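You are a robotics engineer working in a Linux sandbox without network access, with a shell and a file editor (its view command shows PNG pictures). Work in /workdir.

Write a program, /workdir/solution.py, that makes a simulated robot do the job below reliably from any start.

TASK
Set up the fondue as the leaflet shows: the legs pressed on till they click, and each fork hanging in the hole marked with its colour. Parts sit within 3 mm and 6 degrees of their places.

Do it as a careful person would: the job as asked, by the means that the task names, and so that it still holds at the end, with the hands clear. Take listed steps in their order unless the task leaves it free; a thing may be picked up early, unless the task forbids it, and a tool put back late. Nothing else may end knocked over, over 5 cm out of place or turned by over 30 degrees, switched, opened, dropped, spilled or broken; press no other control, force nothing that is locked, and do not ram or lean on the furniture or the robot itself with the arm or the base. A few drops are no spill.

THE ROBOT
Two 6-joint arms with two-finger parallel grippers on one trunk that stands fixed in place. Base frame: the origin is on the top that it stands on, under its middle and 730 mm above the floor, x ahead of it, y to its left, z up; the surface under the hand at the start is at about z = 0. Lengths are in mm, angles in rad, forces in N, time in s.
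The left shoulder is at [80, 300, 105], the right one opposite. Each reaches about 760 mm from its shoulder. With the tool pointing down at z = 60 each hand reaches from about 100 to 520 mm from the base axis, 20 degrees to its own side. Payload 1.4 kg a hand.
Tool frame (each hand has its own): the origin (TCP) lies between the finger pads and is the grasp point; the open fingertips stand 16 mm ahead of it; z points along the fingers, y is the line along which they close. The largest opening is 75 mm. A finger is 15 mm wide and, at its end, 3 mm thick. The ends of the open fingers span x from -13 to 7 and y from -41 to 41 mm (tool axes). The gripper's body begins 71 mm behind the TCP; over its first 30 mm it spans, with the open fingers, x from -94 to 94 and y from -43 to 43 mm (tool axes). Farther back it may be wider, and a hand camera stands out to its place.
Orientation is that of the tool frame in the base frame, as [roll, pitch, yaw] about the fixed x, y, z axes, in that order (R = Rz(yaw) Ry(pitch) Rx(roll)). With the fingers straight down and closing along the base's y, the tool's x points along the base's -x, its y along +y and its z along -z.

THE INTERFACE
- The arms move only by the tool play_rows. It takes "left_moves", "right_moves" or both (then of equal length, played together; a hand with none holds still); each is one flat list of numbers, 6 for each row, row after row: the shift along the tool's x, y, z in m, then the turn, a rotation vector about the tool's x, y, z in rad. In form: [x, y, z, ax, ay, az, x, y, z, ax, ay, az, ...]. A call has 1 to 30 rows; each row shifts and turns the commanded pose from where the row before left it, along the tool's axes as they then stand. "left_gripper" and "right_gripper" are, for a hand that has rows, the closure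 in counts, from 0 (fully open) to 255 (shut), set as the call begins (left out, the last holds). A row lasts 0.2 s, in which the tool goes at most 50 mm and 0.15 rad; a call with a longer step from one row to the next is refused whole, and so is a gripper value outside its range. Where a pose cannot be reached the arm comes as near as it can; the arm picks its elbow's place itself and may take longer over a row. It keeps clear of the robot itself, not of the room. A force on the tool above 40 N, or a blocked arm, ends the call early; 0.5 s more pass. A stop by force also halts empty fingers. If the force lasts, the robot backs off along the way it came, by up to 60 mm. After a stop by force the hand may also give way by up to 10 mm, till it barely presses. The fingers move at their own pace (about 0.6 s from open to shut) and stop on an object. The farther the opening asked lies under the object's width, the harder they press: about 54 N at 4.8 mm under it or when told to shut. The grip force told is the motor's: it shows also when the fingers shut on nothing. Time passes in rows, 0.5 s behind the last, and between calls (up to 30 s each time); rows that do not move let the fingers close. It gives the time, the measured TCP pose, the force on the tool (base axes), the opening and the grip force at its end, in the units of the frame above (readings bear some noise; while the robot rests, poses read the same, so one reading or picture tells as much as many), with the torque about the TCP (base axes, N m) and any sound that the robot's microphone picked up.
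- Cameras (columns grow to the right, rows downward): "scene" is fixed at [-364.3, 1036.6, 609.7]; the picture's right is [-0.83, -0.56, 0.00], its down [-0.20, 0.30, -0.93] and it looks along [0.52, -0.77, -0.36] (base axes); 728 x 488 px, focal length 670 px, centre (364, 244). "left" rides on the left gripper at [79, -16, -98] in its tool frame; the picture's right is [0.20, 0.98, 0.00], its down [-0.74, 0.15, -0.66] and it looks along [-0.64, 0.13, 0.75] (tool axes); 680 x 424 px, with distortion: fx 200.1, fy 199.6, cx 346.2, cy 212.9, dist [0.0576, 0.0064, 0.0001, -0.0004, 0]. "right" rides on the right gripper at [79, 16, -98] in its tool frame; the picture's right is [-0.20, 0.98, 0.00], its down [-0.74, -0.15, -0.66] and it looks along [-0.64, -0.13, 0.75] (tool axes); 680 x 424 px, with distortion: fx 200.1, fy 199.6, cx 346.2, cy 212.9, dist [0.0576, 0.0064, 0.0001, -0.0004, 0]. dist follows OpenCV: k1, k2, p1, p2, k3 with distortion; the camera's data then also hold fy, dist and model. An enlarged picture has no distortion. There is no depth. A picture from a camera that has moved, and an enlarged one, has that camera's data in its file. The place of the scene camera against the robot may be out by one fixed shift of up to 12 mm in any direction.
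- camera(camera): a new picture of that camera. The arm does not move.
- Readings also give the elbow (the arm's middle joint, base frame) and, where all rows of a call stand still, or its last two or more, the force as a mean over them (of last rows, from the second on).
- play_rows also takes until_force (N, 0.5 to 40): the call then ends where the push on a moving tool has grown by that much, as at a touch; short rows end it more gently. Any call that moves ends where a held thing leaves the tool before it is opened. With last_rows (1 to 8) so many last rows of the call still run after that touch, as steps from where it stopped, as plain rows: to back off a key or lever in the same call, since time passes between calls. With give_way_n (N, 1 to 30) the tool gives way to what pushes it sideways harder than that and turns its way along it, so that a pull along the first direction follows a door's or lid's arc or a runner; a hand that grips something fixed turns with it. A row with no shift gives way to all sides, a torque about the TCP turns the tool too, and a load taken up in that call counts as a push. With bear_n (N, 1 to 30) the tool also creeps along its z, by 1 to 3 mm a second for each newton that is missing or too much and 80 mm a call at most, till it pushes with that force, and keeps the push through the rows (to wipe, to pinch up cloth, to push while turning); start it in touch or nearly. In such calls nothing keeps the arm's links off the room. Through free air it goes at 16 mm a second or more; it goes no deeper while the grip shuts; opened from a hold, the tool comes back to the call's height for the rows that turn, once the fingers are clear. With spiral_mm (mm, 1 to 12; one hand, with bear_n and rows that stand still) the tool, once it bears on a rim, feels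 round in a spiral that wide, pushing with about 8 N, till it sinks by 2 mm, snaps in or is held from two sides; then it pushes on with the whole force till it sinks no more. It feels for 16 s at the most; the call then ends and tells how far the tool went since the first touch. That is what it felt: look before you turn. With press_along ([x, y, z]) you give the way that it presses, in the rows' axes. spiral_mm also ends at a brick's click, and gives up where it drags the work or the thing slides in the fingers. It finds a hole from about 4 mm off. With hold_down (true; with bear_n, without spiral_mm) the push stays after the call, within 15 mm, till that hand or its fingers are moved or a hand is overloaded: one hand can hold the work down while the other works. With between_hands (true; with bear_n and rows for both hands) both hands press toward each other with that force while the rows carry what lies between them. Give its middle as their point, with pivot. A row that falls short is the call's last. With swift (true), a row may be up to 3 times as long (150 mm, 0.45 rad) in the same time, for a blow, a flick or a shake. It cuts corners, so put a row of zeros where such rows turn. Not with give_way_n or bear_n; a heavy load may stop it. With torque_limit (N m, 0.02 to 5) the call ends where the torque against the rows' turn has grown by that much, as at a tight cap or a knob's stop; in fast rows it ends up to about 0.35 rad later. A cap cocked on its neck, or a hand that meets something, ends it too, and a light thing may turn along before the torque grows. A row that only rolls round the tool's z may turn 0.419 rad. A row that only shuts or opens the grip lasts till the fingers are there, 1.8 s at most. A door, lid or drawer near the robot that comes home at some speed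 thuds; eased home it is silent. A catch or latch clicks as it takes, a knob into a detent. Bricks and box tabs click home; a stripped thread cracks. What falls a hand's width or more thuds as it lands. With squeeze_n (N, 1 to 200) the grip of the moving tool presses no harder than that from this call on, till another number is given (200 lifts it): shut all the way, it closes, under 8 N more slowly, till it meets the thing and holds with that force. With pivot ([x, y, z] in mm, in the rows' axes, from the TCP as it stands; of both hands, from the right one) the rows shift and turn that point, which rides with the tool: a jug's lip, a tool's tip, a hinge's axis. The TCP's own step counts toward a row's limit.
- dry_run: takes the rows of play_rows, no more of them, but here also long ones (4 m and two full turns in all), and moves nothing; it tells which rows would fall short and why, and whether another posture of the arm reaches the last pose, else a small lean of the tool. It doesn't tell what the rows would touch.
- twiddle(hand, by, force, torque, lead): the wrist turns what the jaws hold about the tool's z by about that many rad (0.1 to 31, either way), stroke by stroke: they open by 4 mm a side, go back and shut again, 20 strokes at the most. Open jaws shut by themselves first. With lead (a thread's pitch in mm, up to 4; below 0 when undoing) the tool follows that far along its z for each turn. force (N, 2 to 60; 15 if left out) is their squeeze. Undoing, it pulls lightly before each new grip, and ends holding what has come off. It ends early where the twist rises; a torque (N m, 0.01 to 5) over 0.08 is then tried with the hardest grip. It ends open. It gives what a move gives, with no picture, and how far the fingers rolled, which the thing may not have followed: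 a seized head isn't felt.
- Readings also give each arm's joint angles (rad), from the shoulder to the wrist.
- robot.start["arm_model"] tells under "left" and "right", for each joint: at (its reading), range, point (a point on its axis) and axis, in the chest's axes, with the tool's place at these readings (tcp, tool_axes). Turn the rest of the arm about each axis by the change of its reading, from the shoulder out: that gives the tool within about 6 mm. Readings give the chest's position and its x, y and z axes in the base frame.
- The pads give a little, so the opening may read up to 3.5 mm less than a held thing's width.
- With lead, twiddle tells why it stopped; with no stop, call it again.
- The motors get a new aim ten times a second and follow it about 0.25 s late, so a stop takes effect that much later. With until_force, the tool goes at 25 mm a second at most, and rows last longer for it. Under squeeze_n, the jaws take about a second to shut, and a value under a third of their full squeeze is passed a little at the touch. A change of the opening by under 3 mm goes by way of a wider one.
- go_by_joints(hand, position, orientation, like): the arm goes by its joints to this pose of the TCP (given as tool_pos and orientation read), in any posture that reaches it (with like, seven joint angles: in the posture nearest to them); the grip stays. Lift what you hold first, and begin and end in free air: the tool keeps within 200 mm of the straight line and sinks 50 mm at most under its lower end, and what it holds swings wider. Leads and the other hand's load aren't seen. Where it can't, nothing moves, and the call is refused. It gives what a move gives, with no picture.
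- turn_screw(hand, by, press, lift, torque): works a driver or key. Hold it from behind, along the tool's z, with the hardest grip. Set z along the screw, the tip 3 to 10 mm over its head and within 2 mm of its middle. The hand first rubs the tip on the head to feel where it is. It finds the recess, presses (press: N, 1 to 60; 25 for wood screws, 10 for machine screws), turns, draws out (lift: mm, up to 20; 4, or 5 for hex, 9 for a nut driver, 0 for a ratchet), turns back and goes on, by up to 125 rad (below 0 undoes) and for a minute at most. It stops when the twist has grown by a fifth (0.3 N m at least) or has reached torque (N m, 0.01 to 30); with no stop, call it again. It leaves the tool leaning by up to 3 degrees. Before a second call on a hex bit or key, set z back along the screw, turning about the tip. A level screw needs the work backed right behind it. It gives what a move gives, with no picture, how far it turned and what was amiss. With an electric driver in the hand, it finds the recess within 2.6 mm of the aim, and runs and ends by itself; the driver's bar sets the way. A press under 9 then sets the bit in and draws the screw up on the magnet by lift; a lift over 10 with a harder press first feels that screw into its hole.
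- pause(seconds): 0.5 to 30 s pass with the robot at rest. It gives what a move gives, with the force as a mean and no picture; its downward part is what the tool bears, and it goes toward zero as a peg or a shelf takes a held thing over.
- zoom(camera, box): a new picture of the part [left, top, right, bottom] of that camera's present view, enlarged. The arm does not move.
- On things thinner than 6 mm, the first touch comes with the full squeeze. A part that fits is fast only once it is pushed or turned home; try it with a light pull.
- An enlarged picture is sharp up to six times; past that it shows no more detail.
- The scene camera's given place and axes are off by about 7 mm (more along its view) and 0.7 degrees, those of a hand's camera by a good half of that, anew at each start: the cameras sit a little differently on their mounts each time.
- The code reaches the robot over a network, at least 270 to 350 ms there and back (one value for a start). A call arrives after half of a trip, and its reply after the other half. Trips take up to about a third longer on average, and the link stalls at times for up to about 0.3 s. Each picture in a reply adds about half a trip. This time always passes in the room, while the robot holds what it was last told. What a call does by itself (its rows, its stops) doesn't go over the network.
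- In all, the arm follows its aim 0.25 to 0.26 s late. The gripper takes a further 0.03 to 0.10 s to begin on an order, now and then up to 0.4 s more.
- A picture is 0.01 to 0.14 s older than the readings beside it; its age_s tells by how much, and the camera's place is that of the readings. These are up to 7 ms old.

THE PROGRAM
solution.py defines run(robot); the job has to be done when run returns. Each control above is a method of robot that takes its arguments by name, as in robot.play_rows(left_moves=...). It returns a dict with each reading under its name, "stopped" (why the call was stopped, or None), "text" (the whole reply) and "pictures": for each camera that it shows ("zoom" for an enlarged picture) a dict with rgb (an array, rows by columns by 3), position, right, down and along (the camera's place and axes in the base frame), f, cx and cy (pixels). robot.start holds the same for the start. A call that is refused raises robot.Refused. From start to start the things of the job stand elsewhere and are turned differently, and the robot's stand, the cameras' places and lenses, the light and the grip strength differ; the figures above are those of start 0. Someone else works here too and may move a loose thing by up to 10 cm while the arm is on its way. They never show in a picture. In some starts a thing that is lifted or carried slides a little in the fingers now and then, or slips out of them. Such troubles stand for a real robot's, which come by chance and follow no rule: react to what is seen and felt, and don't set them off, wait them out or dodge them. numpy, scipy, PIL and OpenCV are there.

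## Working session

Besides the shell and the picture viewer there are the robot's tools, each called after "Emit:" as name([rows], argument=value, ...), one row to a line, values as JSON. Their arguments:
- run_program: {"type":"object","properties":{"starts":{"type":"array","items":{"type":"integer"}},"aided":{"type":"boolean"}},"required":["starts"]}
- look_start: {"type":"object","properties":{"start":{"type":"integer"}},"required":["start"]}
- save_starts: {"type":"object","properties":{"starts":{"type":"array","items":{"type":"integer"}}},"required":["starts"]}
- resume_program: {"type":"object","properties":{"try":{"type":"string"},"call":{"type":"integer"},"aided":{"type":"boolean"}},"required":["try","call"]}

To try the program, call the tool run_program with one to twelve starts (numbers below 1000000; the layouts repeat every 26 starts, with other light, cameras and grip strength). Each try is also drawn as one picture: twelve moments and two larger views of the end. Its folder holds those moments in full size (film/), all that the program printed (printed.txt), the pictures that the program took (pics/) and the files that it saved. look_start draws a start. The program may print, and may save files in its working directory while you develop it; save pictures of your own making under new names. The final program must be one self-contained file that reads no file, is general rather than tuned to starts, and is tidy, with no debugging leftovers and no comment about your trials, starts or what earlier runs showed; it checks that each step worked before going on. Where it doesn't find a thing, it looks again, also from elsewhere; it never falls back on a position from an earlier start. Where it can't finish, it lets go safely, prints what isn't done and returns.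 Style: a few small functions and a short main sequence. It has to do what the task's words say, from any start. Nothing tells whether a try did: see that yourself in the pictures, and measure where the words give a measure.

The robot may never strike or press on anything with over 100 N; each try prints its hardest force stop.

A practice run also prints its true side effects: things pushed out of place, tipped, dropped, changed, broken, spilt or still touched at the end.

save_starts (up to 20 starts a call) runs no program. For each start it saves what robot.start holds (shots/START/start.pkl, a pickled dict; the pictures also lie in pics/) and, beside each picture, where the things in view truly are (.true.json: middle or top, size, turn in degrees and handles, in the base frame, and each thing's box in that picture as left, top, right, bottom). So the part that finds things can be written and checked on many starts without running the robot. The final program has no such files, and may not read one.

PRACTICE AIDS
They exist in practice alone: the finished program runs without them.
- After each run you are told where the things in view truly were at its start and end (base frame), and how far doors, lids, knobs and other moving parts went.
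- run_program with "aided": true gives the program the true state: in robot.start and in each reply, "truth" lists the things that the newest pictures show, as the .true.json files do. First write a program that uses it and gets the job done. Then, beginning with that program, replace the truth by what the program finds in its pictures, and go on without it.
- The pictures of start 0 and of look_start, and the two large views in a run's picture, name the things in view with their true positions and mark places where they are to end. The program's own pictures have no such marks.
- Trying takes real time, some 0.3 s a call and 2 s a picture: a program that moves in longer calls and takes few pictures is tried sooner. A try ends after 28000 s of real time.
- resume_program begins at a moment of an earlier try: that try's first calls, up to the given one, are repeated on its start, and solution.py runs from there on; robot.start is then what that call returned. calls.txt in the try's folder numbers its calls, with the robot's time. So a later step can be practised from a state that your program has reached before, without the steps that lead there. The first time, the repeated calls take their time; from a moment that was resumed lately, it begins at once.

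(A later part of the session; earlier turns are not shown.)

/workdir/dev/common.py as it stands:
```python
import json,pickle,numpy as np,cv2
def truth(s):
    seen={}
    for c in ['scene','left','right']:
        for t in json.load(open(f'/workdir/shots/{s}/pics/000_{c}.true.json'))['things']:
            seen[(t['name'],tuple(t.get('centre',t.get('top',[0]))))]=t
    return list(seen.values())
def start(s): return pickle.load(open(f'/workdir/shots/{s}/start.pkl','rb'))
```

```bash
cd /workdir/dev; python3 -c "
from common import *
S=[14,23,17,25,11,22]
ims=[start(s)['pictures']['scene']['rgb'].copy() for s in S]
for s,im in zip(S,ims): cv2.putText(im,str(s),(10,30),0,1,(255,0,0),2)
m=np.vstack([np.hstack(ims[i:i+2]) for i in (0,2,4)])
cv2.imwrite(f'v.png',m[...,::-1])
for s in (14,23): print(start(s)['text'])
for s in range(26): d=start(s); print(s,d['left_tool_pos'],d['right_tool_pos'])
"; grep -A12 "== 14" layouts.txt;  grep -A12 "== 23" layouts.txt
```

```text
t: 0.0
left_tool_pos: [397.7, 295.2, 111.8]
left_orientation: [-3.133, -0.003, -3.142]
left_ft_force: [0.0, 0.1, 0.2]
left_moment: [-0.03, -0.03, 0.02]
left_opening: 74.9
left_gripper_force: 0.0
left_joint angles: [0.009, 0.433, 0.0, 1.349, 1.363, 1.562, 0.007]
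left_elbow: [190.9, 298.9, 344.9]
right_tool_pos: [397.1, -295.7, 124.3]
right_orientation: [3.133, -0.016, 3.14]
right_ft_force: [0.4, -0.7, 0.8]
right_moment: [-0.01, 0.01, -0.03]
right_opening: 74.9
right_gripper_force: 0.0
right_joint angles: [0.007, 0.445, 0.0, 1.285, 1.428, 1.562, 0.01]
right_elbow: [194.1, -298.9, 343.1]
chest position: [-0.0, 0.0, 105.0]
chest axes: [[1.0, 0.0, 0.0], [0.0, 1.0, 0.0], [0.0, 0.0, 1.0]]
t: 0.0
left_tool_pos: [397.3, 294.9, 113.0]
left_orientation: [-3.133, -0.005, 3.142]
left_ft_force: [0.1, 0.5, -0.1]
left_moment: [0.0, -0.03, -0.03]
left_opening: 75.0
left_gripper_force: 0.0
left_joint angles: [0.009, 0.433, 0.0, 1.344, 1.37, 1.562, 0.009]
left_elbow: [191.0, 299.0, 344.9]
right_tool_pos: [224.8, -502.0, 128.1]
right_orientation: [3.138, 0.001, 3.135]
right_ft_force: [-0.1, -0.3, 0.7]
right_moment: [-0.04, 0.01, 0.0]
right_opening: 75.0
right_gripper_force: 0.1
right_joint angles: [-0.771, 0.072, 0.0, 1.738, 1.333, 1.567, -0.764]
right_elbow: [88.2, -327.0, 368.1]
chest position: [-0.2, -0.0, 104.9]
chest axes: [[1.0, 0.0, 0.0], [0.0, 1.0, 0.0], [0.0, 0.0, 1.0]]
0 [396.7, 295.8, 121.9] [397.6, -295.9, 124.6]
1 [396.8, 295.6, 122.4] [396.6, -295.3, 123.9]
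2 [397.2, 295.8, 121.8] [397.6, -295.7, 124.9]
3 [397.3, 295.8, 122.1] [393.4, -295.9, 125.5]
4 [397.2, 295.2, 121.2] [396.1, -295.8, 124.1]
5 [396.0, 295.5, 121.3] [396.6, -295.4, 124.7]
6 [396.8, 295.5, 120.7] [396.6, -295.0, 124.5]
7 [396.0, 295.0, 122.5] [397.0, -295.8, 126.0]
8 [396.7, 295.7, 121.2] [394.1, -295.7, 125.1]
9 [397.3, 295.2, 125.4] [397.0, -295.6, 124.2]
10 [395.0, 295.8, 118.8] [398.0, -295.1, 123.9]
11 [190.6, 628.3, 119.7] [397.2, -295.2, 124.5]
12 [393.6, 295.1, 121.6] [397.1, -296.2, 124.1]
13 [398.6, 296.1, 128.0] [397.2, -295.2, 124.4]
14 [397.7, 295.2, 111.8] [397.1, -295.7, 124.3]
15 [190.4, 628.6, 120.0] [398.8, -296.0, 125.2]
16 [189.6, 627.8, 110.8] [397.8, -295.2, 124.6]
17 [395.9, 295.4, 127.7] [392.4, -295.7, 126.5]
18 [192.1, 627.0, 111.7] [396.3, -295.4, 124.9]
19 [192.6, 627.2, 119.7] [396.6, -295.4, 124.9]
20 [396.4, 295.5, 120.7] [396.7, -295.6, 124.2]
21 [190.2, 628.0, 118.6] [397.8, -296.0, 124.0]
22 [395.9, 296.0, 121.2] [396.3, -295.6, 124.9]
23 [397.3, 294.9, 113.0] [224.8, -502.0, 128.1]
24 [395.9, 295.5, 120.7] [396.7, -295.7, 124.4]
25 [398.3, 295.3, 113.5] [397.4, -295.1, 127.6]
== 14 cam [-605.4  732.7 1422.9] [ 0.4319 -0.6116 -0.6629] 670.4 (488, 728, 3) 200.1 (424, 680, 3) [ 0.0576  0.0064  0.0001 -0.0004  0.    ] [397.7, 295.2, 111.8] [-0.0, 0.0, 105.0]
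    burner cup [([98.0, -831.0, 10.0], -37.0)] {(48.0, 48.0, 19.0)}
    fondue board [([282.0, -491.0, 14.0], -87.0)] {(200.0, 200.0, 28.0)}
    fondue fork [([310.0, -650.0, 89.0], -88.0), ([353.0, -649.0, 89.0], -88.0), ([266.0, -652.0, 89.0], -88.0)] {(14.0, 14.0, 147.0)}
    fondue leg [([195.0, -89.0, 53.0], -86.0), ([241.0, -86.0, 53.0], -86.0), ([287.0, -83.0, 53.0], -86.0), ([333.0, -79.0, 53.0], -86.0)] {(15.0, 15.0, 81.0)}
    fondue pot [([357.0, -811.0, 35.0], 149.0)] {(199.0, 117.0, 70.0)}
    lamp slat [([404.0, 180.0, 71.0], 0.0), ([404.0, 142.0, 71.0], 0.0), ([404.0, 104.0, 71.0], 0.0)] {(112.0, 6.0, 127.0)}
    pot ring [([370.0, -266.0, 18.0], -95.0)] {(192.0, 192.0, 7.0)}
    ring rest [([370.0, -266.0, 7.0], -95.0)] {(102.0, 180.0, 14.0)}
    tea light [([175.0, -825.0, 8.0], -127.0)] {(38.0, 38.0, 16.0)}
== 15 cam [-307.4  701.7  724.8] [ 0.5572 -0.5674 -0.6063] 588.9 (488, 728, 3) 200.1 (424, 680, 3) [ 0.0576  0.0064  0.0001 -0.0004  0.    ] [190.4, 628.6, 120.0] [-0.1, 0.2, 105.1]
    bulb block [([245.0, 555.0, 11.0], -90.0)] {(60.0, 60.0, 22.0)}
    burner cup [([-13.0, -235.0, 10.0], -177.0)] {(48.0, 48.0, 19.0)}
== 23 cam [-378.  -879.1 1094.6] [ 0.4633  0.4816 -0.7439] 670.4 (488, 728, 3) 200.1 (424, 680, 3) [ 0.0576  0.0064  0.0001 -0.0004  0.    ] [397.3, 294.9, 113.0] [-0.2, -0.0, 104.9]
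    burner cup [([224.0, -474.0, 10.0], 158.0)] {(48.0, 48.0, 19.0)}
    fondue board [([281.0, -197.0, 14.0], -92.0)] {(200.0, 200.0, 28.0)}
    fondue fork [([374.0, -364.0, 89.0], -78.0), ([288.0, -382.0, 89.0], -78.0), ([417.0, -354.0, 89.0], -78.0), ([331.0, -373.0, 89.0], -78.0)] {(14.0, 14.0, 147.0)}
    fondue leg [([184.0, 179.0, 53.0], -77.0), ([229.0, 189.0, 53.0], -77.0), ([274.0, 199.0, 53.0], -77.0), ([319.0, 209.0, 53.0], -77.0)] {(15.0, 15.0, 81.0)}
    fondue pot [([377.0, -535.0, 35.0], -91.0)] {(199.0, 117.0, 70.0)}
    lamp slat [([404.0, 290.0, 71.0], 0.0), ([404.0, 328.0, 71.0], 0.0), ([404.0, 366.0, 71.0], 0.0)] {(112.0, 6.0, 127.0)}
    pot ring [([282.0, 33.0, 18.0], -88.0)] {(192.0, 192.0, 7.0)}
    tea light [([209.0, -617.0, 8.0], -148.0)] {(38.0, 38.0, 16.0)}
== 24 cam [-624.8 -648.4  958.5] [ 0.5821  0.5549 -0.5944] 670.4 (488, 728, 3) 200.1 (424, 680, 3) [ 0.0576  0.0064  0.0001 -0.0004  0.    ] [395.9, 295.5, 120.7] [0.0, -0.1, 104.9]
    burner cup [([256.0, -146.0, 10.0], 155.0)] {(48.0, 48.0, 19.0)}
    fondue board [([260.0, 119.0, 14.0], -90.0)] {(200.0, 200.0, 28.0)}
    fondue fork [([312.0, -40.0, 89.0], -90.0), ([224.0, -40.0, 89.0], -90.0), ([356.0, -40.0, 89.0], -90.0), ([268.0, -40.0, 89.0], -90.0)] {(14.0, 14.0, 147.0)}
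```

View /workdir/dev/v.png

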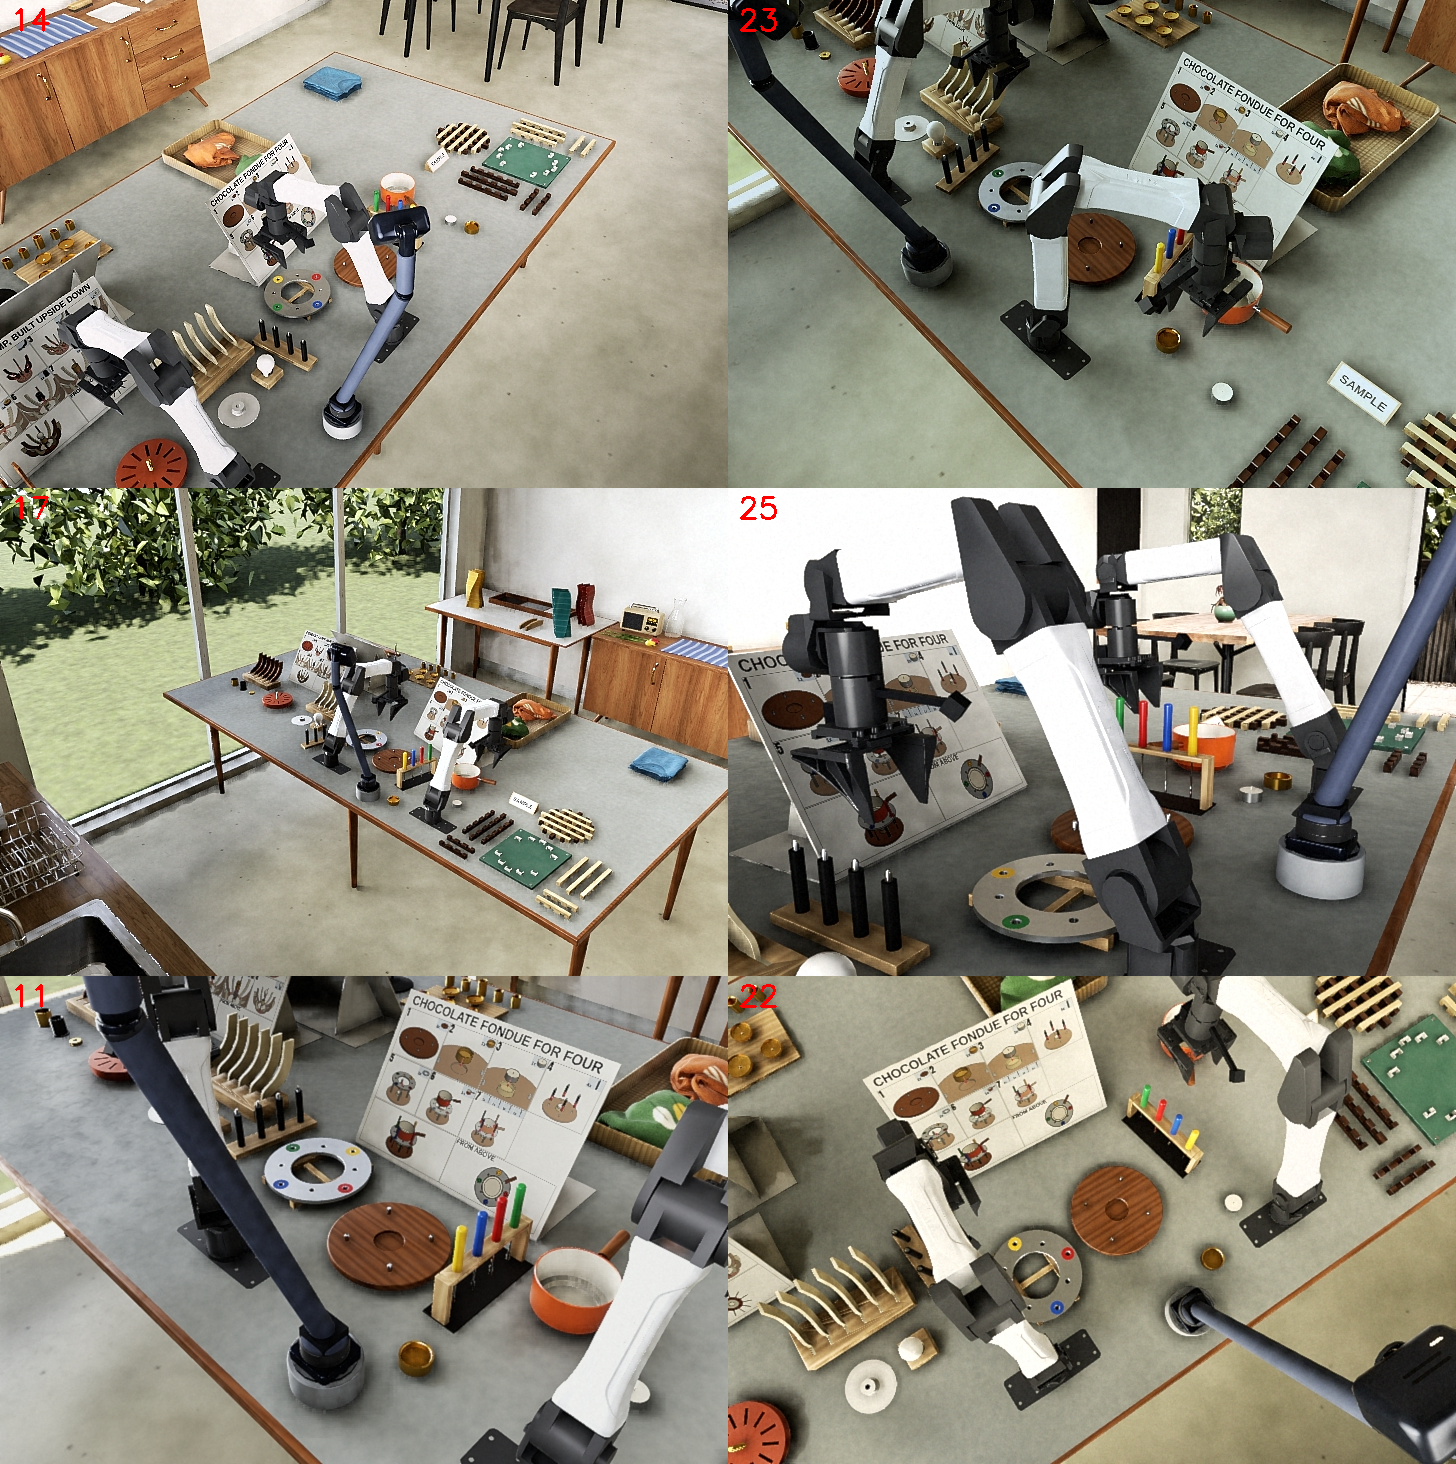

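```bash
cd /workdir; cat > solution.py <<'E'
import numpy as np, time, os, sys
def run(robot):
    print(os.getcwd(), os.cpu_count(), sys.version)
    print([a for a in dir(robot) if not a.startswith('_')])
    for box in ([350,0,630,270],[380,30,520,130],[490,60,630,160],[355,85,495,195],[420,150,560,250],[260,160,380,240],[320,215,460,320],[415,195,545,360],[520,245,640,365],[190,95,300,185],[380,355,455,405]):
        t=time.time()
        r=robot.zoom(camera='scene',box=box)
        p=r['pictures']['zoom']
        print(time.time()-t,r.get('t'),{k:(v.shape if k=='rgb' else v) for k,v in p.items()})
    print(r.keys()); print(r['text'])
    r=robot.camera(camera='left'); print(r.keys(), r['text'], r['pictures'].keys())
    r=robot.play_rows(left_moves=[0,0,-.03,0,0,0]*3); print(r.keys(), r['text'], r['pictures'].keys()); print(r.get('truth'))
    r=robot.dry_run(left_moves=[0,0,-.3,0,0,0]*3); print(r)
E
```

```text
(no output)
```

Emit:
run_program(starts=[11], aided=true)

```text
start 11: the program ran to its end; ended at 8 s after 14 calls; force stops 0; side effects: none; picture: runs/004_start11/film.png
truly, at the start (base frame, mm): fondue board middle [244.0, 114.0, 14.0], turned -92.0 degrees; burner cup middle [101.0, -69.0, 10.0], turned -167.0 degrees; tea light middle [255.0, -304.0, 8.0], turned 104.0 degrees; pot ring middle [295.0, 339.0, 18.0], turned -96.0 degrees; fondue pot middle [369.0, -165.0, 35.0], turned 0.0 degrees; fondue fork middle [297.0, -46.0, 89.0], turned -91.0 degrees; fondue fork middle [209.0, -45.0, 89.0], turned -91.0 degrees; fondue fork middle [341.0, -47.0, 89.0], turned -91.0 degrees; fondue fork middle [253.0, -46.0, 89.0], turned -91.0 degrees; fondue leg middle [248.0, 506.0, 53.0], turned -97.0 degrees; fondue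 leg middle [293.0, 501.0, 53.0], turned -97.0 degrees; fondue leg middle [339.0, 495.0, 53.0], turned -97.0 degrees; fondue leg middle [385.0, 490.0, 53.0], turned -97.0 degrees; light bulb middle [245.0, 605.0, 43.0], turned -90.0 degrees; bulb block middle [245.0, 605.0, 11.0], turned -90.0 degrees; locking plate middle [235.0, 725.0, 9.0], turned -90.0 degrees
truly, at the end (base frame, mm): fondue board middle [244.0, 114.0, 14.0], turned -92.0 degrees; burner cup middle [101.0, -69.0, 10.0], turned -167.0 degrees; tea light middle [255.0, -304.0, 8.0], turned 104.0 degrees; pot ring middle [295.0, 339.0, 18.0], turned -96.0 degrees; fondue pot middle [369.0, -165.0, 35.0], turned 0.0 degrees; fondue fork middle [297.0, -46.0, 89.0], turned -91.0 degrees; fondue fork middle [209.0, -45.0, 89.0], turned -91.0 degrees; fondue fork middle [341.0, -47.0, 89.0], turned -91.0 degrees; fondue fork middle [253.0, -46.0, 89.0], turned -91.0 degrees; fondue leg middle [248.0, 506.0, 53.0], turned -97.0 degrees; fondue leg middle [293.0, 501.0, 53.0], turned -97.0 degrees; fondue leg middle [339.0, 495.0, 53.0], turned -97.0 degrees; fondue leg middle [385.0, 490.0, 53.0], turned -97.0 degrees; light bulb middle [245.0, 605.0, 43.0], turned -90.0 degrees; bulb block middle [245.0, 605.0, 11.0], turned -90.0 degrees; locking plate middle [235.0, 725.0, 9.0], turned -90.0 degrees
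ulder); short by 299.0 mm and 0.0 rad; no clear posture reaches the last pose from here)', 'left hand would fall short': 'row 1, 2, 3 (row 1: joint 4 at its end (1 is at the shoulder); short by 299.0 mm and 0.0 rad; no clear posture reaches the last pose from here)', 'truth': [{'name': 'fondue board', 'centre': [244.0, 114.0, 14.0], 'size': [200.0, 200.0, 28.0], 'yaw': -92.0, 'tilt': 0, 'foot_top_z': [0.0, 28.0]}, {'name': 'burner cup', 'centre': [101.0, -69.0, 10.0], 'size': [48.0, 48.0, 19.0], 'yaw': -167.0, 'tilt': 0, 'foot_top_z': [0.0, 19.0]}, {'name': 'tea light', 'centre': [255.0, -304.0, 8.0], 'size': [38.0, 38.0, 16.0], 'yaw': 104.0, 'tilt': 0, 'foot_top_z': [0.0, 17.0]}, {'name': 'pot ring', 'centre': [295.0, 339.0, 18.0], 'size': [192.0, 192.0, 7.0], 'yaw': -96.0, 'tilt': 0, 'foot_top_z': [14.0, 21.0]}, {'name': 'fondue pot', 'centre': [369.0, -165.0, 35.0], 'size': [199.0, 117.0, 70.0], 'yaw': 0.0, 'tilt': 0, 'foot_top_z': [0.0, 70.0]}, {'name': 'fondue fork', 'centre': [297.0, -46.0, 89.0], 'size': [14.0, 14.0, 147.0], 'yaw': -91.0, 'tilt': 0, 'foot_top_z': [15.0, 162.0]}, {'name': 'fondue fork', 'centre': [209.0, -45.0, 89.0], 'size': [14.0, 14.0, 147.0], 'yaw': -91.0, 'tilt': 0, 'foot_top_z': [15.0, 162.0]}, {'name': 'fondue fork', 'centre': [341.0, -47.0, 89.0], 'size': [14.0, 14.0, 147.0], 'yaw': -91.0, 'tilt': 0, 'foot_top_z': [15.0, 162.0]}, {'name': 'fondue fork', 'centre': [253.0, -46.0, 89.0], 'size': [14.0, 14.0, 147.0], 'yaw': -91.0, 'tilt': 0, 'foot_top_z': [15.0, 162.0]}, {'name': 'fondue leg', 'centre': [248.0, 506.0, 53.0], 'size': [15.0, 15.0, 81.0], 'yaw': -97.0, 'tilt': 0, 'foot_top_z': [12.0, 93.0]}, {'name': 'fondue leg', 'centre': [293.0, 501.0, 53.0], 'size': [15.0, 15.0, 81.0], 'yaw': -97.0, 'tilt': 0, 'foot_top_z': [12.0, 93.0]}, {'name':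 'fondue leg', 'centre': [339.0, 495.0, 53.0], 'size': [15.0, 15.0, 81.0], 'yaw': -97.0, 'tilt': 0, 'foot_top_z': [12.0, 93.0]}, {'name': 'fondue leg', 'centre': [385.0, 490.0, 53.0], 'size': [15.0, 15.0, 81.0], 'yaw': -97.0, 'tilt': 0, 'foot_top_z': [12.0, 93.0]}, {'name': 'light bulb', 'centre': [245.0, 605.0, 43.0], 'size': [45.0, 44.0, 74.0], 'yaw': -90.0, 'tilt': 0, 'foot_top_z': [6.0, 80.0]}, {'name': 'bulb block', 'centre': [245.0, 605.0, 11.0], 'size': [60.0, 60.0, 22.0], 'yaw': -90.0, 'tilt': 0, 'foot_top_z': [0.0, 22.0]}, {'name': 'locking plate', 'centre': [235.0, 725.0, 9.0], 'size': [104.0, 104.0, 18.0], 'yaw': -90.0, 'tilt': 0, 'foot_top_z': [0.0, 18.0]}], 'pictures': {}}
```

```bash
cd /workdir/runs/004_start11; ls . pics film; cut -c1-400 printed.txt | head -70; cat calls.txt | cut -c1-200
```

```text
.:
calls.txt
film
film.png
pics
printed.txt
solution.py

film:
00_0s.png
01_0s.png
02_0s.png
03_5s.png
04_5s.png
05_5s.png
06_5s.png
07_5s.png
08_5s.png
09_8s.png
10_8s.png
11_8s.png

pics:
000_left.json
000_left.png
000_right.json
000_right.png
000_scene.json
000_scene.png
001_zoom.json
001_zoom.png
002_zoom.json
002_zoom.png
003_zoom.json
003_zoom.png
004_zoom.json
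004_zoom.png
005_zoom.json
005_zoom.png
006_zoom.json
006_zoom.png
007_zoom.json
007_zoom.png
008_zoom.json
008_zoom.png
009_zoom.json
009_zoom.png
010_zoom.json
010_zoom.png
012_zoom.json
012_zoom.png
013_left.json
013_left.png
/workdir/runs/004_start11 2 3.13.15 (main, Aug  5 2026, 12:25:43) [GCC 15.3.0]
['Refused', 'start']
0.8798329830169678 None {'position': array([-341. , -403.7,  730.3]), 'right': array([ 0.7016, -0.7125,  0.    ]), 'down': array([-0.4627, -0.4556, -0.7605]), 'along': array([ 0.5418,  0.5336, -0.6494]), 'f': 1202.4, 'cx': 136.3, 'cy': 441.0, 'age_s': 0.107, 'rgb': (488, 728, 3)}
0.651261568069458 None {'position': array([-341. , -403.7,  730.3]), 'right': array([ 0.7016, -0.7125,  0.    ]), 'down': array([-0.4627, -0.4556, -0.7605]), 'along': array([ 0.5418,  0.5336, -0.6494]), 'f': 3246.5, 'cx': -55.7, 'cy': 1044.3, 'age_s': 0.119, 'rgb': (488, 728, 3)}
0.6814732551574707 None {'position': array([-341. , -403.7,  730.3]), 'right': array([ 0.7016, -0.7125,  0.    ]), 'down': array([-0.4627, -0.4556, -0.7605]), 'along': array([ 0.5418,  0.5336, -0.6494]), 'f': 3246.5, 'cx': -592.5, 'cy': 897.9, 'age_s': 0.104, 'rgb': (488, 728, 3)}
0.7181227207183838 None {'position': array([-341. , -403.7,  730.3]), 'right': array([ 0.7016, -0.7125,  0.    ]), 'down': array([-0.4627, -0.4556, -0.7605]), 'along': array([ 0.5418,  0.5336, -0.6494]), 'f': 2951.3, 'cx': 93.4, 'cy': 705.4, 'age_s': 0.092, 'rgb': (488, 728, 3)}
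0.7049193382263184 None {'position': array([-341. , -403.7,  730.3]), 'right': array([ 0.7016, -0.7125,  0.    ]), 'down': array([-0.4627, -0.4556, -0.7605]), 'along': array([ 0.5418,  0.5336, -0.6494]), 'f': 3246.5, 'cx': -250.9, 'cy': 458.7, 'age_s': 0.12, 'rgb': (488, 728, 3)}
0.729180097579956 None {'position': array([-341. , -403.7,  730.3]), 'right': array([ 0.7016, -0.7125,  0.    ]), 'down': array([-0.4627, -0.4556, -0.7605]), 'along': array([ 0.5418,  0.5336, -0.6494]), 'f': 4035.9, 'cx': 630.9, 'cy': 510.9, 'age_s': 0.122, 'rgb': (488, 728, 3)}
0.8582417964935303 None {'position': array([-341. , -403.7,  730.3]), 'right': array([ 0.7016, -0.7125,  0.    ]), 'down': array([-0.4627, -0.4556, -0.7605]), 'along': array([ 0.5418,  0.5336, -0.6494]), 'f': 3091.9, 'cx': 243.2, 'cy': 134.8, 'age_s': 0.1, 'rgb': (488, 728, 3)}
0.8538832664489746 None {'position': array([-341. , -403.7,  730.3]), 'right': array([ 0.7016, -0.7125,  0.    ]), 'down': array([-0.4627, -0.4556, -0.7605]), 'along': array([ 0.5418,  0.5336, -0.6494]), 'f': 1967.6, 'cx': 20.9, 'cy': 144.9, 'age_s': 0.099, 'rgb': (488, 728, 3)}
0.7489867210388184 None {'position': array([-341. , -403.7,  730.3]), 'right': array([ 0.7016, -0.7125,  0.    ]), 'down': array([-0.4627, -0.4556, -0.7605]), 'along': array([ 0.5418,  0.5336, -0.6494]), 'f': 2705.4, 'cx': -514.4, 'cy': -4.1, 'age_s': 0.094, 'rgb': (488, 728, 3)}
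0.7331838607788086 None {'position': array([-341. , -403.7,  730.3]), 'right': array([ 0.7016, -0.7125,  0.    ]), 'down': array([-0.4627, -0.4556, -0.7605]), 'along': array([ 0.5418,  0.5336, -0.6494]), 'f': 3607.2, 'cx': 1009.2, 'cy': 807.9, 'age_s': 0.112, 'rgb': (488, 728, 3)}
0.8005235195159912 None {'position': array([-341. , -403.7,  730.3]), 'right': array([ 0.7016, -0.7125,  0.    ]), 'down': array([-0.4627, -0.4556, -0.7605]), 'along': array([ 0.5418,  0.5336, -0.6494]), 'f': 6457.5, 'cx': -155.3, 'cy': -1076.1, 'age_s': 0.107, 'rgb': (488, 728, 3)}
dict_keys(['stopped', 'text', '9.71 times; it has an f, cx and cy of its own', 'truth', 'pictures'])
9.71 times; it has an f, cx and cy of its own
dict_keys(['stopped', 'text', 'taken', 'truth', 'pictures']) taken dict_keys(['left'])
dict_keys(['stopped', 'text', 't', 'left_tool_pos', 'left_orientation', 'left_ft_force', 'left_moment', 'left_opening', 'left_gripper_force', 'left_joint angles', 'left_elbow', 'left hand out of reach, approached as far as the arm can', 'right_tool_pos', 'right_orientation', 'right_ft_force', 'right_moment', 'right_opening', 'right_gripper_force', 'right_joint angles', 'right_elbow', "left joints 
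left_tool_pos: [189.9, 626.8, 163.2]
left_orientation: [3.126, 0.005, -3.136]
left_ft_force: [-2.1, -5.3, -3.1]
left_moment: [0.05, -0.04, 0.03]
left_opening: 75.0
left_gripper_force: 0.1
left_joint angles: [-1.08, 0.387, 0.0, 1.208, 1.529, 1.573, -1.075]
left_elbow: [115.9, 406.1, 350.0]
left hand out of reach, approached as far as the arm can: row 2 (row 2: joint 4 at its end (1 is at the shoulder); short by 18.0 mm and 0.0 rad)
right_tool_pos: [397.2, -295.0, 124.4]
right_orientation: [3.133, -0.016, -3.138]
right_ft_force: [-0.9, 0.8, -1.1]
right_moment: [-0.04, -0.04, 0.01]
right_opening: 75.0
right_gripper_force: 0.0
right_joint angles: [0.01, 0.445, 0.0, 1.285, 1.428, 1.562, 0.007]
right_elbow: [192.9, -298.9, 342.9]
left joints allow a turn about the tool's z of: [0.873, -0.175]
chest position: [0.1, -0.1, 104.9]
chest axes: [[1.0, 0.0, 0.0], [0.0, 1.0, 0.0], [0.0, 0.0, 1.0]] dict_keys([])
[{'name': 'fondue board', 'centre': [244.0, 114.0, 14.0], 'size': [200.0, 200.0, 28.0], 'yaw': -92.0, 'tilt': 0, 'foot_top_z': [0.0, 28.0]}, {'name': 'burner cup', 'centre': [101.0, -69.0, 10.0], 'size': [48.0, 48.0, 19.0], 'yaw': -167.0, 'tilt': 0, 'foot_top_z': [0.0, 19.0]}, {'name': 'tea light', 'centre': [255.0, -304.0, 8.0], 'size': [38.0, 38.0, 16.0], 'yaw': 104.0, 'tilt': 0, 'foot_top_z': [
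{'stopped': None, 'text': 'left hand would fall short: row 1, 2, 3 (row 1: joint 4 at its end (1 is at the shoulder); short by 299.0 mm and 0.0 rad; no clear posture reaches the last pose from here)', 'left hand would fall short': 'row 1, 2, 3 (row 1: joint 4 at its end (1 is at the shoulder); short by 299.0 mm and 0.0 rad; no clear posture reaches the last pose from here)', 'truth': [{'name': 'fo
1 0.3 s zoom
2 0.8 s zoom
3 1.3 s zoom
4 1.9 s zoom
5 2.4 s zoom
6 2.9 s zoom
7 3.5 s zoom
8 4.0 s zoom
9 4.6 s zoom
10 5.2 s zoom
11 5.8 s zoom
12 6.4 s camera
13 7.8 s play_rows
14 8.2 s dry_run
```

```bash
cd /workdir/dev; cat > mont.py <<'E'
import sys,cv2,numpy as np
def mont(files,out='/workdir/dev/v.png',cols=2,scale=1.0):
    ims=[cv2.imread(f) if isinstance(f,str) else f for f in files]
    h=max(i.shape[0] for i in ims); w=max(i.shape[1] for i in ims)
    ims=[cv2.copyMakeBorder(i,0,h-i.shape[0],0,w-i.shape[1],0) for i in ims]
    while len(ims)%cols: ims.append(ims[0]*0)
    m=np.vstack([np.hstack(ims[i:i+cols]) for i in range(0,len(ims),cols)])
    if scale!=1: m=cv2.resize(m,None,fx=scale,fy=scale,interpolation=cv2.INTER_AREA)
    cv2.imwrite(out,m)
if __name__=='__main__':
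    mont(sys.argv[3:],cols=int(sys.argv[1]),scale=float(sys.argv[2]))
E
P=../runs/004_start11/pics; python3 mont.py 2 1 $P/00{2,3,4,5}_zoom.png; cp v.png v1.png; python3 mont.py 2 1 $P/00{6,7,8,9}_zoom.png $P/010_zoom.png $P/012_zoom.png
```

```text
(no output)
```

View /workdir/dev/v1.png

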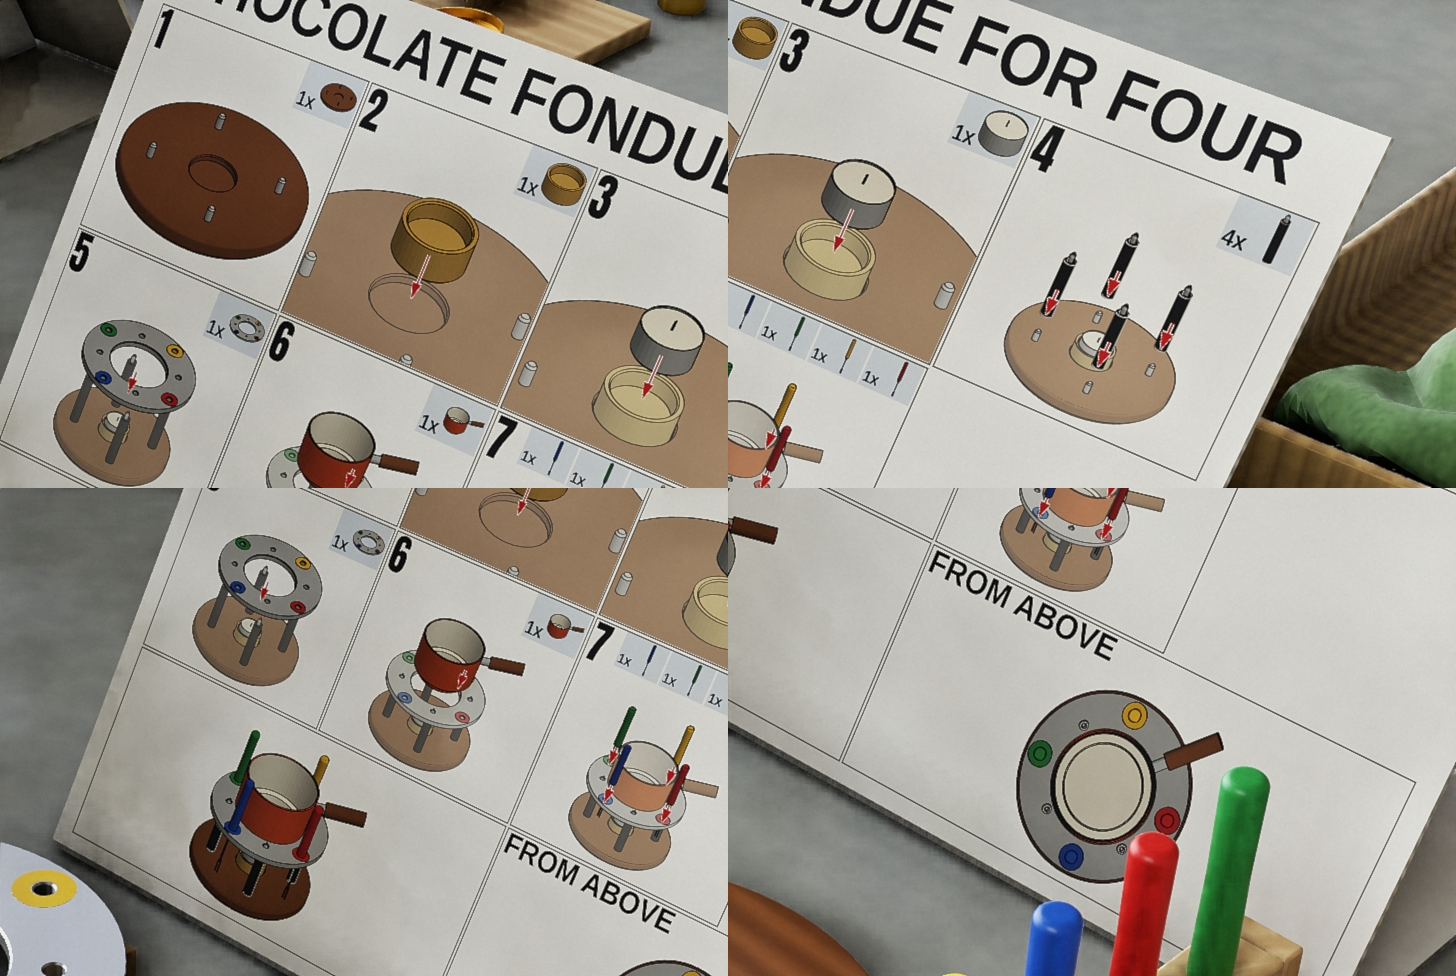

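View /workdir/dev/v.png

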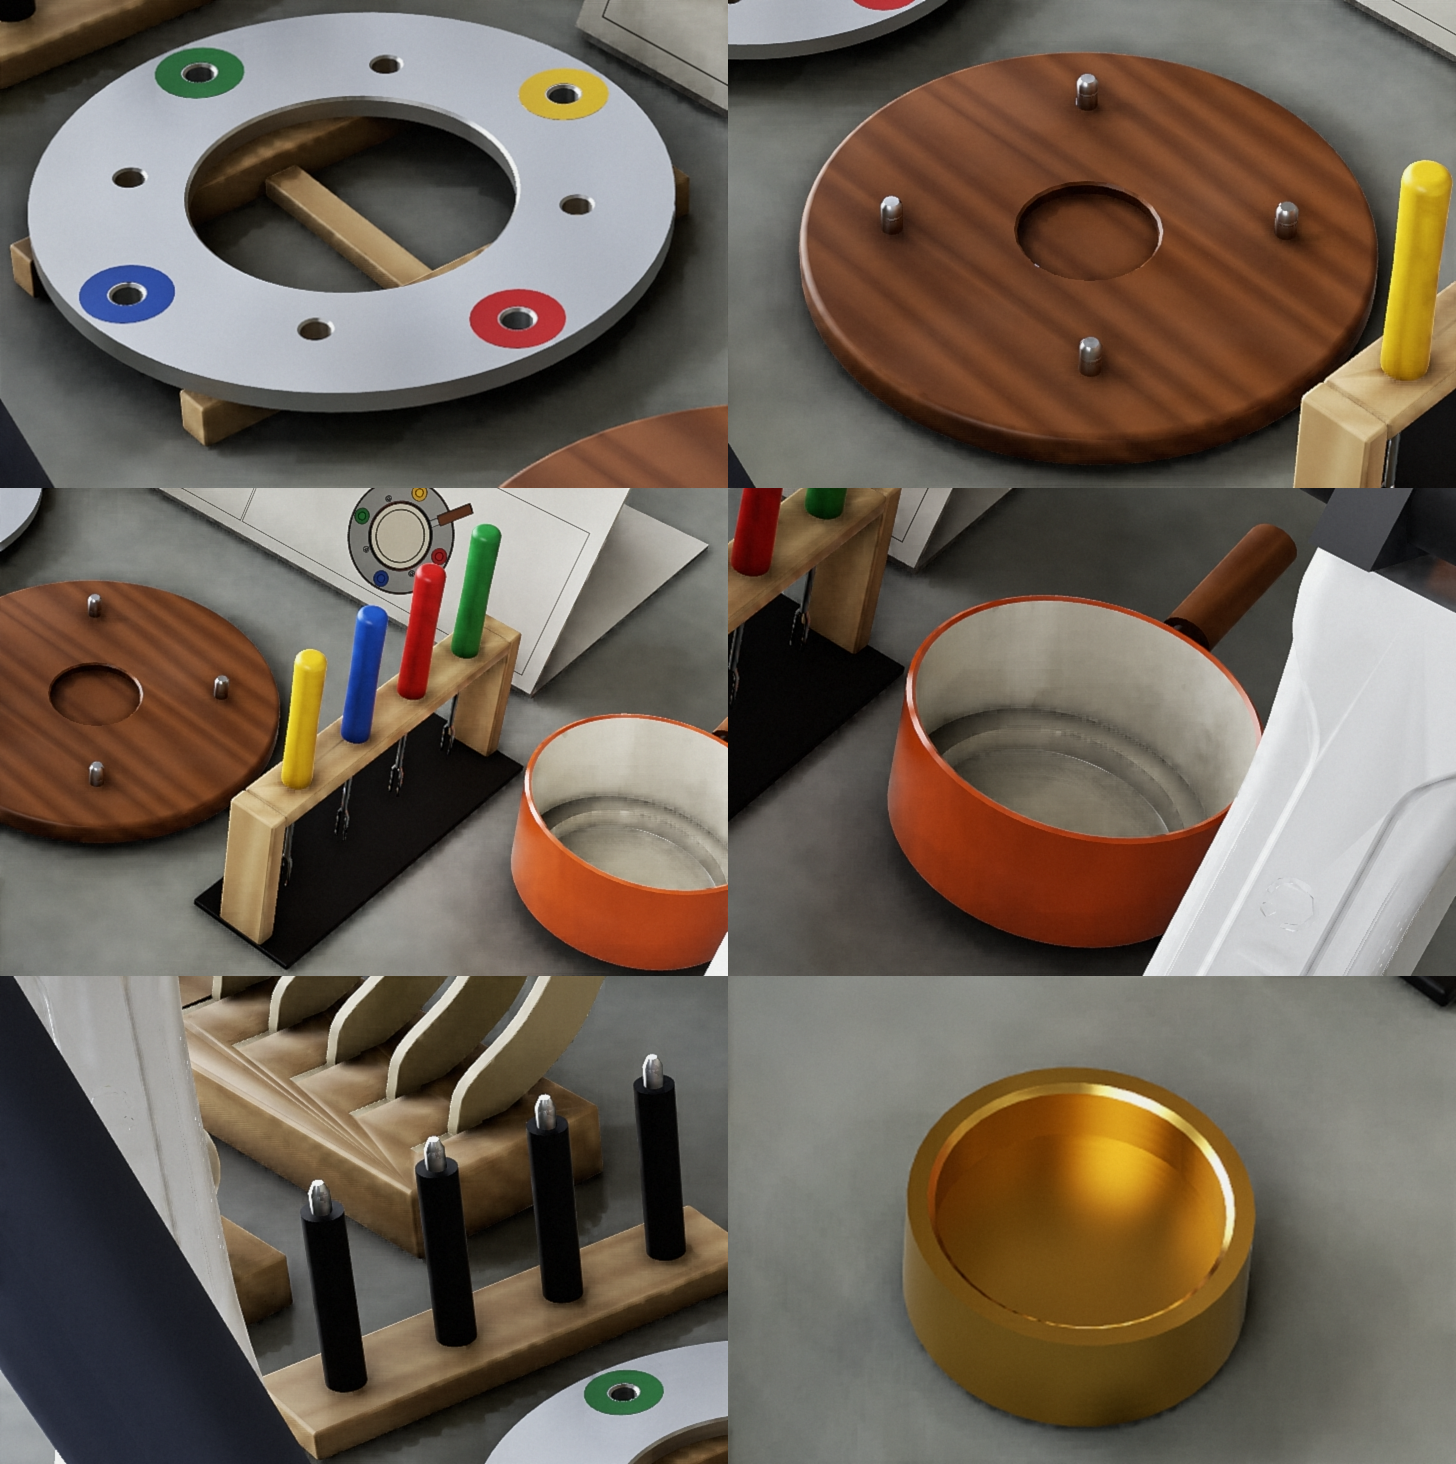

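```bash
cd /workdir/dev; cat > kin.py <<'E'
import numpy as np, cv2
from scipy.spatial.transform import Rotation as Rot
SIGN={'left':-1.0,'right':1.0}
def rot(v): return cv2.Rodrigues(np.asarray(v,float))[0]
def rvec(R): return Rot.from_matrix(R).as_rotvec()
def pose(p=(0,0,0),R=None):
    T=np.eye(4); T[:3,3]=p
    if R is not None: T[:3,:3]=R
    return T
def rx(a): return rot([a,0,0])
def ry(a): return rot([0,a,0])
def rz(a): return rot([0,0,a])
inv=np.linalg.inv
def limits(side):
    lo=np.array([-2.583,-1.536,0.035,-1.536,-1.536,-2.059]); hi=np.array([3.019,2.059,3.054,1.536,1.536,2.059])
    if side=='left': lo[0],hi[0]=-hi[0],-lo[0]
    return lo,hi
def joints(side,r):
    q=r[side+'_joint angles']; s=SIGN[side]
    return np.array([s*q[0],q[1],q[3],q[4],s*(q[5]-np.pi/2),s*q[6]])
def links(side,q):
    T=pose([60,-300*SIGN[side],105],rz(q[0])); out=[T]
    for p,R in (([20,0,0],ry(q[1])),([0,0,264],ry(q[2])),([-60,0,245],ry(q[3])),([0,0,74],rx(q[4])),([0,0,0],rz(q[5])),([44,0,166.3],None)):
        T=T@pose(p,R); out.append(T)
    return out
def fk(side,q): return links(side,q)[-1]
def ik(side,T):
    w=(T@[-44,0,-166.3,1])[:3]-[60,-300*SIGN[side],105]
    yaw=np.arctan2(w[1],w[0]); M=rz(-yaw)@T[:3,:3]
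    a=np.arcsin(np.clip(-M[1,2],-1,1)); th=np.arctan2(M[0,2],M[2,2])%(2*np.pi); b=np.arctan2(M[1,0],M[1,1])
    r=np.hypot(w[0],w[1])-20-74*np.sin(th); z=w[2]-74*np.cos(th)
    L1,L2=264,np.hypot(60,245); c=(r*r+z*z-L1*L1-L2*L2)/(2*L1*L2)
    if abs(c)>1: return None
    e=np.arccos(c); q2=np.arctan2(r,z)-np.arctan2(L2*np.sin(e),L1+L2*c); q3=e+np.arctan2(60,245)
    return np.array([yaw,q2,q3,th-q2-q3,a,b])
def margin(side,q):
    if q is None: return -9
    lo,hi=limits(side); return min((q-lo).min(),(hi-q).min())
def tool(side,r): return pose(r[side+'_tool_pos'],Rot.from_euler('xyz',r[side+'_orientation']).as_matrix())
def campose(p): return pose(p['position'],Rot.from_matrix(np.array([p['right'],p['down'],p['along']]).T).as_matrix())
def hand(p,az=0,tilt=0,side_tilt=0): return pose(p,rz(az)@ry(np.pi-tilt)@rx(side_tilt))
E
python3 -c "
from common import *; from kin import *
np.set_printoptions(precision=4,suppress=True)
for side in SIGN:
  Ms=[]
  for s in range(26):
    d=start(s); q=joints(side,d); T=tool(side,d); E=inv(T)@fk(side,q)
    if s in (0,11,23): print(E[:3,3],rvec(E[:3,:3]),ik(side,T)-q)
    M=inv(T)@campose(d['pictures'][side]); Ms.append(np.r_[M[:3,3],rvec(M[:3,:3])])
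  print(side,np.mean(Ms,0),np.std(Ms,0))
# reach table: max z for tilt, radius
for tilt in (0,10,20,30,45,60):
  row=[]
  for r in range(100,701,50):
    zs=[z for z in range(0,500,5) if margin('right',ik('right',hand([60+r,-300,z],0,np.radians(tilt))))>0.03]
    row.append('%3d-%3d'%(zs[0],zs[-1]) if zs else '   -   ')
  print(tilt,row)
"

```

```text
[ 0.0918 -0.358  -0.2841] [-0.0008  0.0005  0.0006] [ 0.0014 -0.0002  0.0013 -0.0016  0.0008  0.0008]
[ 0.3438 -0.0924 -0.0088] [-0.     -0.0001 -0.0004] [-0.0008  0.001  -0.0014  0.0004 -0.0001 -0.0004]
[-0.2398  0.2018 -0.1563] [0.0002 0.0005 0.0004] [-0.0006 -0.0015  0.0027 -0.0017 -0.0002 -0.001 ]
left [ 78.7861 -16.2875 -99.1418  -0.5997  -0.4877   1.3039] [0.8544 0.6902 0.2734 0.001  0.0013 0.0012]
[0.4951 0.028  0.4538] [-0.0001  0.0024  0.0026] [ 0.0003 -0.0002 -0.002  -0.0003  0.0001 -0.0023]
[0.1049 0.0019 0.3483] [-0.0001  0.0005 -0.0004] [-0.      0.0001 -0.0016  0.0011  0.0001  0.0004]
[-0.2736  0.0534 -0.0901] [-0.0001 -0.0006  0.0004] [-0.0004 -0.0003  0.0008 -0.0001  0.0005 -0.0009]
right [ 78.7442  16.2645 -97.9204  -0.5152  -0.6324   1.6901] [0.552  0.4798 0.3494 0.0011 0.0011 0.0009]
0 ['  0-140', '  0-160', '  0-170', '  0-170', '  0-160', '  0-140', '  0-105', '  0- 45', '   -   ', '   -   ', '   -   ', '   -   ', '   -   ']
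10 ['  0-160', '  0-185', '  0-205', '  0-210', '  0-205', '  0-190', '  0-165', '  0-125', '  0- 45', '   -   ', '   -   ', '   -   ', '   -   ']
20 ['  0-180', '  0-220', '  0-240', '  0-250', '  0-250', '  0-240', '  0-225', '  0-190', '  0-135', '  0- 25', '   -   ', '   -   ', '   -   ']
30 ['  0-215', '  0-255', '  0-280', '  0-295', '  0-300', '  0-295', '  0-275', '  0-250', '  0-200', '  0-130', '  0- 10', '   -   ', '   -   ']
45 [' 70-275', '  0-325', '  0-350', '  0-365', '  0-370', '  0-370', '  0-355', '  0-330', '  0-290', '  0-240', '  0-170', '  0- 60', '   -   ']
60 ['   -   ', '110-405', ' 40-430', ' 30-440', '  0-445', '  0-440', '  0-425', '  0-400', '  0-370', '  0-330', '  0-280', '  0-210', '  0- 95']
```

```bash
cd /workdir/dev; cat > rec.py <<'E'
import pickle,cv2,numpy as np
class Rec:
    """Logs each call and reply for study afterwards."""
    def __init__(s,robot,path='log.pkl'):
        s._r=robot; s.Refused=robot.Refused; s.start=robot.start; s._f=open(path,'wb'); s._put('start',{},robot.start)
    def _put(s,n,k,r):
        r=dict(r); r['pictures']={c:dict(p,rgb=cv2.imencode('.png',p['rgb'])[1]) for c,p in r.get('pictures',{}).items()}
        pickle.dump((n,k,r),s._f); s._f.flush()
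    def __getattr__(s,n):
        def f(**k):
            r=getattr(s._r,n)(**k); s._put(n,k,r); return r
        return f
def load(path,decode=True):
    out=[]; f=open(path,'rb')
    while True:
        try: n,k,r=pickle.load(f)
        except EOFError: return out
        if decode:
            for p in r['pictures'].values(): p['rgb']=cv2.imdecode(p['rgb'],1)
        out.append((n,k,r))
E
cat > mot.py <<'E'
from kin import *
class A:
    def __init__(s,robot,side):
        s.robot=robot; s.side=side; s.r=robot.start; s.cmd=tool(side,s.r)
    def rows(s,path,still=0,**k):
        rows=[]
        for T in path:
            D=inv(s.cmd)@T; rows.append(list(D[:3,3]/1000)+list(rvec(D[:3,:3]))); s.cmd=T
        rows+=[[0]*6]*still
        for i in range(0,len(rows),30):
            s.r=s.robot.play_rows(**{s.side+'_moves':[float(x) for r in rows[i:i+30] for x in r]},**k)
            if s.r['stopped']: print('STOP',s.r['stopped'])
            for kk in s.r:
                if 'reach' in kk: print(kk,s.r[kk])
        return s.r
    def line(s,T,step=30,**k):
        D=inv(s.cmd)@T; v=rvec(D[:3,:3]); n=int(max(np.linalg.norm(D[:3,3])/step,np.linalg.norm(v)/.12))+1
        return s.rows([s.cmd@pose(D[:3,3]*t,rot(v*t)) for t in np.arange(1,n+1)/n],**k)
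    def joint(s,q,**k):
        q0=ik(s.side,s.cmd); n=1
        while True:
            P=[fk(s.side,q0+(q-q0)*t) for t in np.arange(n+1)/n]
            if all(np.linalg.norm((inv(a)@b)[:3,3])<45 and np.linalg.norm(rvec((inv(a)@b)[:3,:3]))<.14 for a,b in zip(P,P[1:])): break
            n+=1
        return s.rows(P[1:],**k)
    def T(s): return tool(s.side,s.r)
    def show(s,tag=''):
        T=s.T(); np.set_printoptions(precision=1,suppress=True,linewidth=200)
        print(tag,'t=%.1f'%s.r['t'],'p',T[:3,3],'e',T[:3,3]-s.cmd[:3,3],'dq(mrad)',(ik(s.side,T)-ik(s.side,s.cmd))*1000,'F',s.r[s.side+'_ft_force'],'open',s.r[s.side+'_opening'])
MOUNT={'left':pose([78.8,-16.3,-99],rot([-0.5997,-0.4877,1.3039])),'right':pose([78.8,16.3,-98],rot([-0.5152,-0.6324,1.6901]))}
def zoom_at(robot,side,Tc,X,half,cam=None):
    p=cam or robot.start['pictures'][side]; x=(inv(Tc)@np.r_[X,1])[:3]
    uv=cv2.projectPoints(x[None],np.zeros(3),np.zeros(3),np.array([[p['f'],0,p['cx']],[0,p.get('fy',p['f']),p['cy']],[0,0,1]]),np.array(p.get('dist',np.zeros(5)),float))[0].ravel()
    H,W=p['rgb'].shape[:2]; h=min(half*p['f']/x[2],H/2); w=h*W/H
    u=np.clip(uv[0],w,W-w); v=np.clip(uv[1],h,H-h)
    return robot.zoom(camera=side,box=[int(u-w),int(v-h),int(u+w),int(v+h)])
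E
python3 -c "
from mot import *
np.set_printoptions(precision=2,suppress=True)
for side in SIGN:
  for q5,q6 in ((.6,1.9),(-.6,1.9),(.6,-1.9),(-.6,-1.9)):
    q=np.array([0,-.5,1.75,1.5,q5,q6]); T=fk(side,q); C=T@MOUNT[side]; print(side,q,T[:3,3],C[:3,3],C[:3,2],C[:3,0])
"

```

```text
left [ 0.   -0.5   1.75  1.5   0.6   1.9 ] [269.76 240.46 259.31] [265.07 362.26 297.  ] [ 0.02 -0.96 -0.27] [ 0.89 -0.1   0.44]
left [ 0.   -0.5   1.75  1.5  -0.6   1.9 ] [251.82 428.26 302.77] [212.72 438.26 423.8 ] [ 0.3  -0.11 -0.95] [ 0.94 -0.1   0.31]
left [ 0.   -0.5   1.75  1.5   0.6  -1.9 ] [251.82 171.74 302.77] [243.5  170.44 430.07] [ 0.05  0.04 -1.  ] [-0.91 -0.42 -0.06]
left [ 0.   -0.5   1.75  1.5  -0.6  -1.9 ] [269.76 359.54 259.31] [291.31 246.44 314.28] [-0.19  0.89 -0.41] [-0.69 -0.42 -0.59]
right [ 0.   -0.5   1.75  1.5   0.6   1.9 ] [ 269.76 -359.54  259.31] [ 291.63 -247.01  313.51] [-0.19 -0.89 -0.41] [ 0.69 -0.42  0.59]
right [ 0.   -0.5   1.75  1.5  -0.6   1.9 ] [ 251.82 -171.74  302.77] [ 243.82 -169.88  429.31] [ 0.05 -0.04 -1.  ] [ 0.91 -0.42  0.06]
right [ 0.   -0.5   1.75  1.5   0.6  -1.9 ] [ 251.82 -428.26  302.77] [ 213.03 -438.82  423.04] [ 0.3   0.11 -0.95] [-0.94 -0.1  -0.31]
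right [ 0.   -0.5   1.75  1.5  -0.6  -1.9 ] [ 269.76 -240.46  259.31] [ 265.39 -361.69  296.24] [ 0.02  0.96 -0.27] [-0.89 -0.1  -0.44]
```

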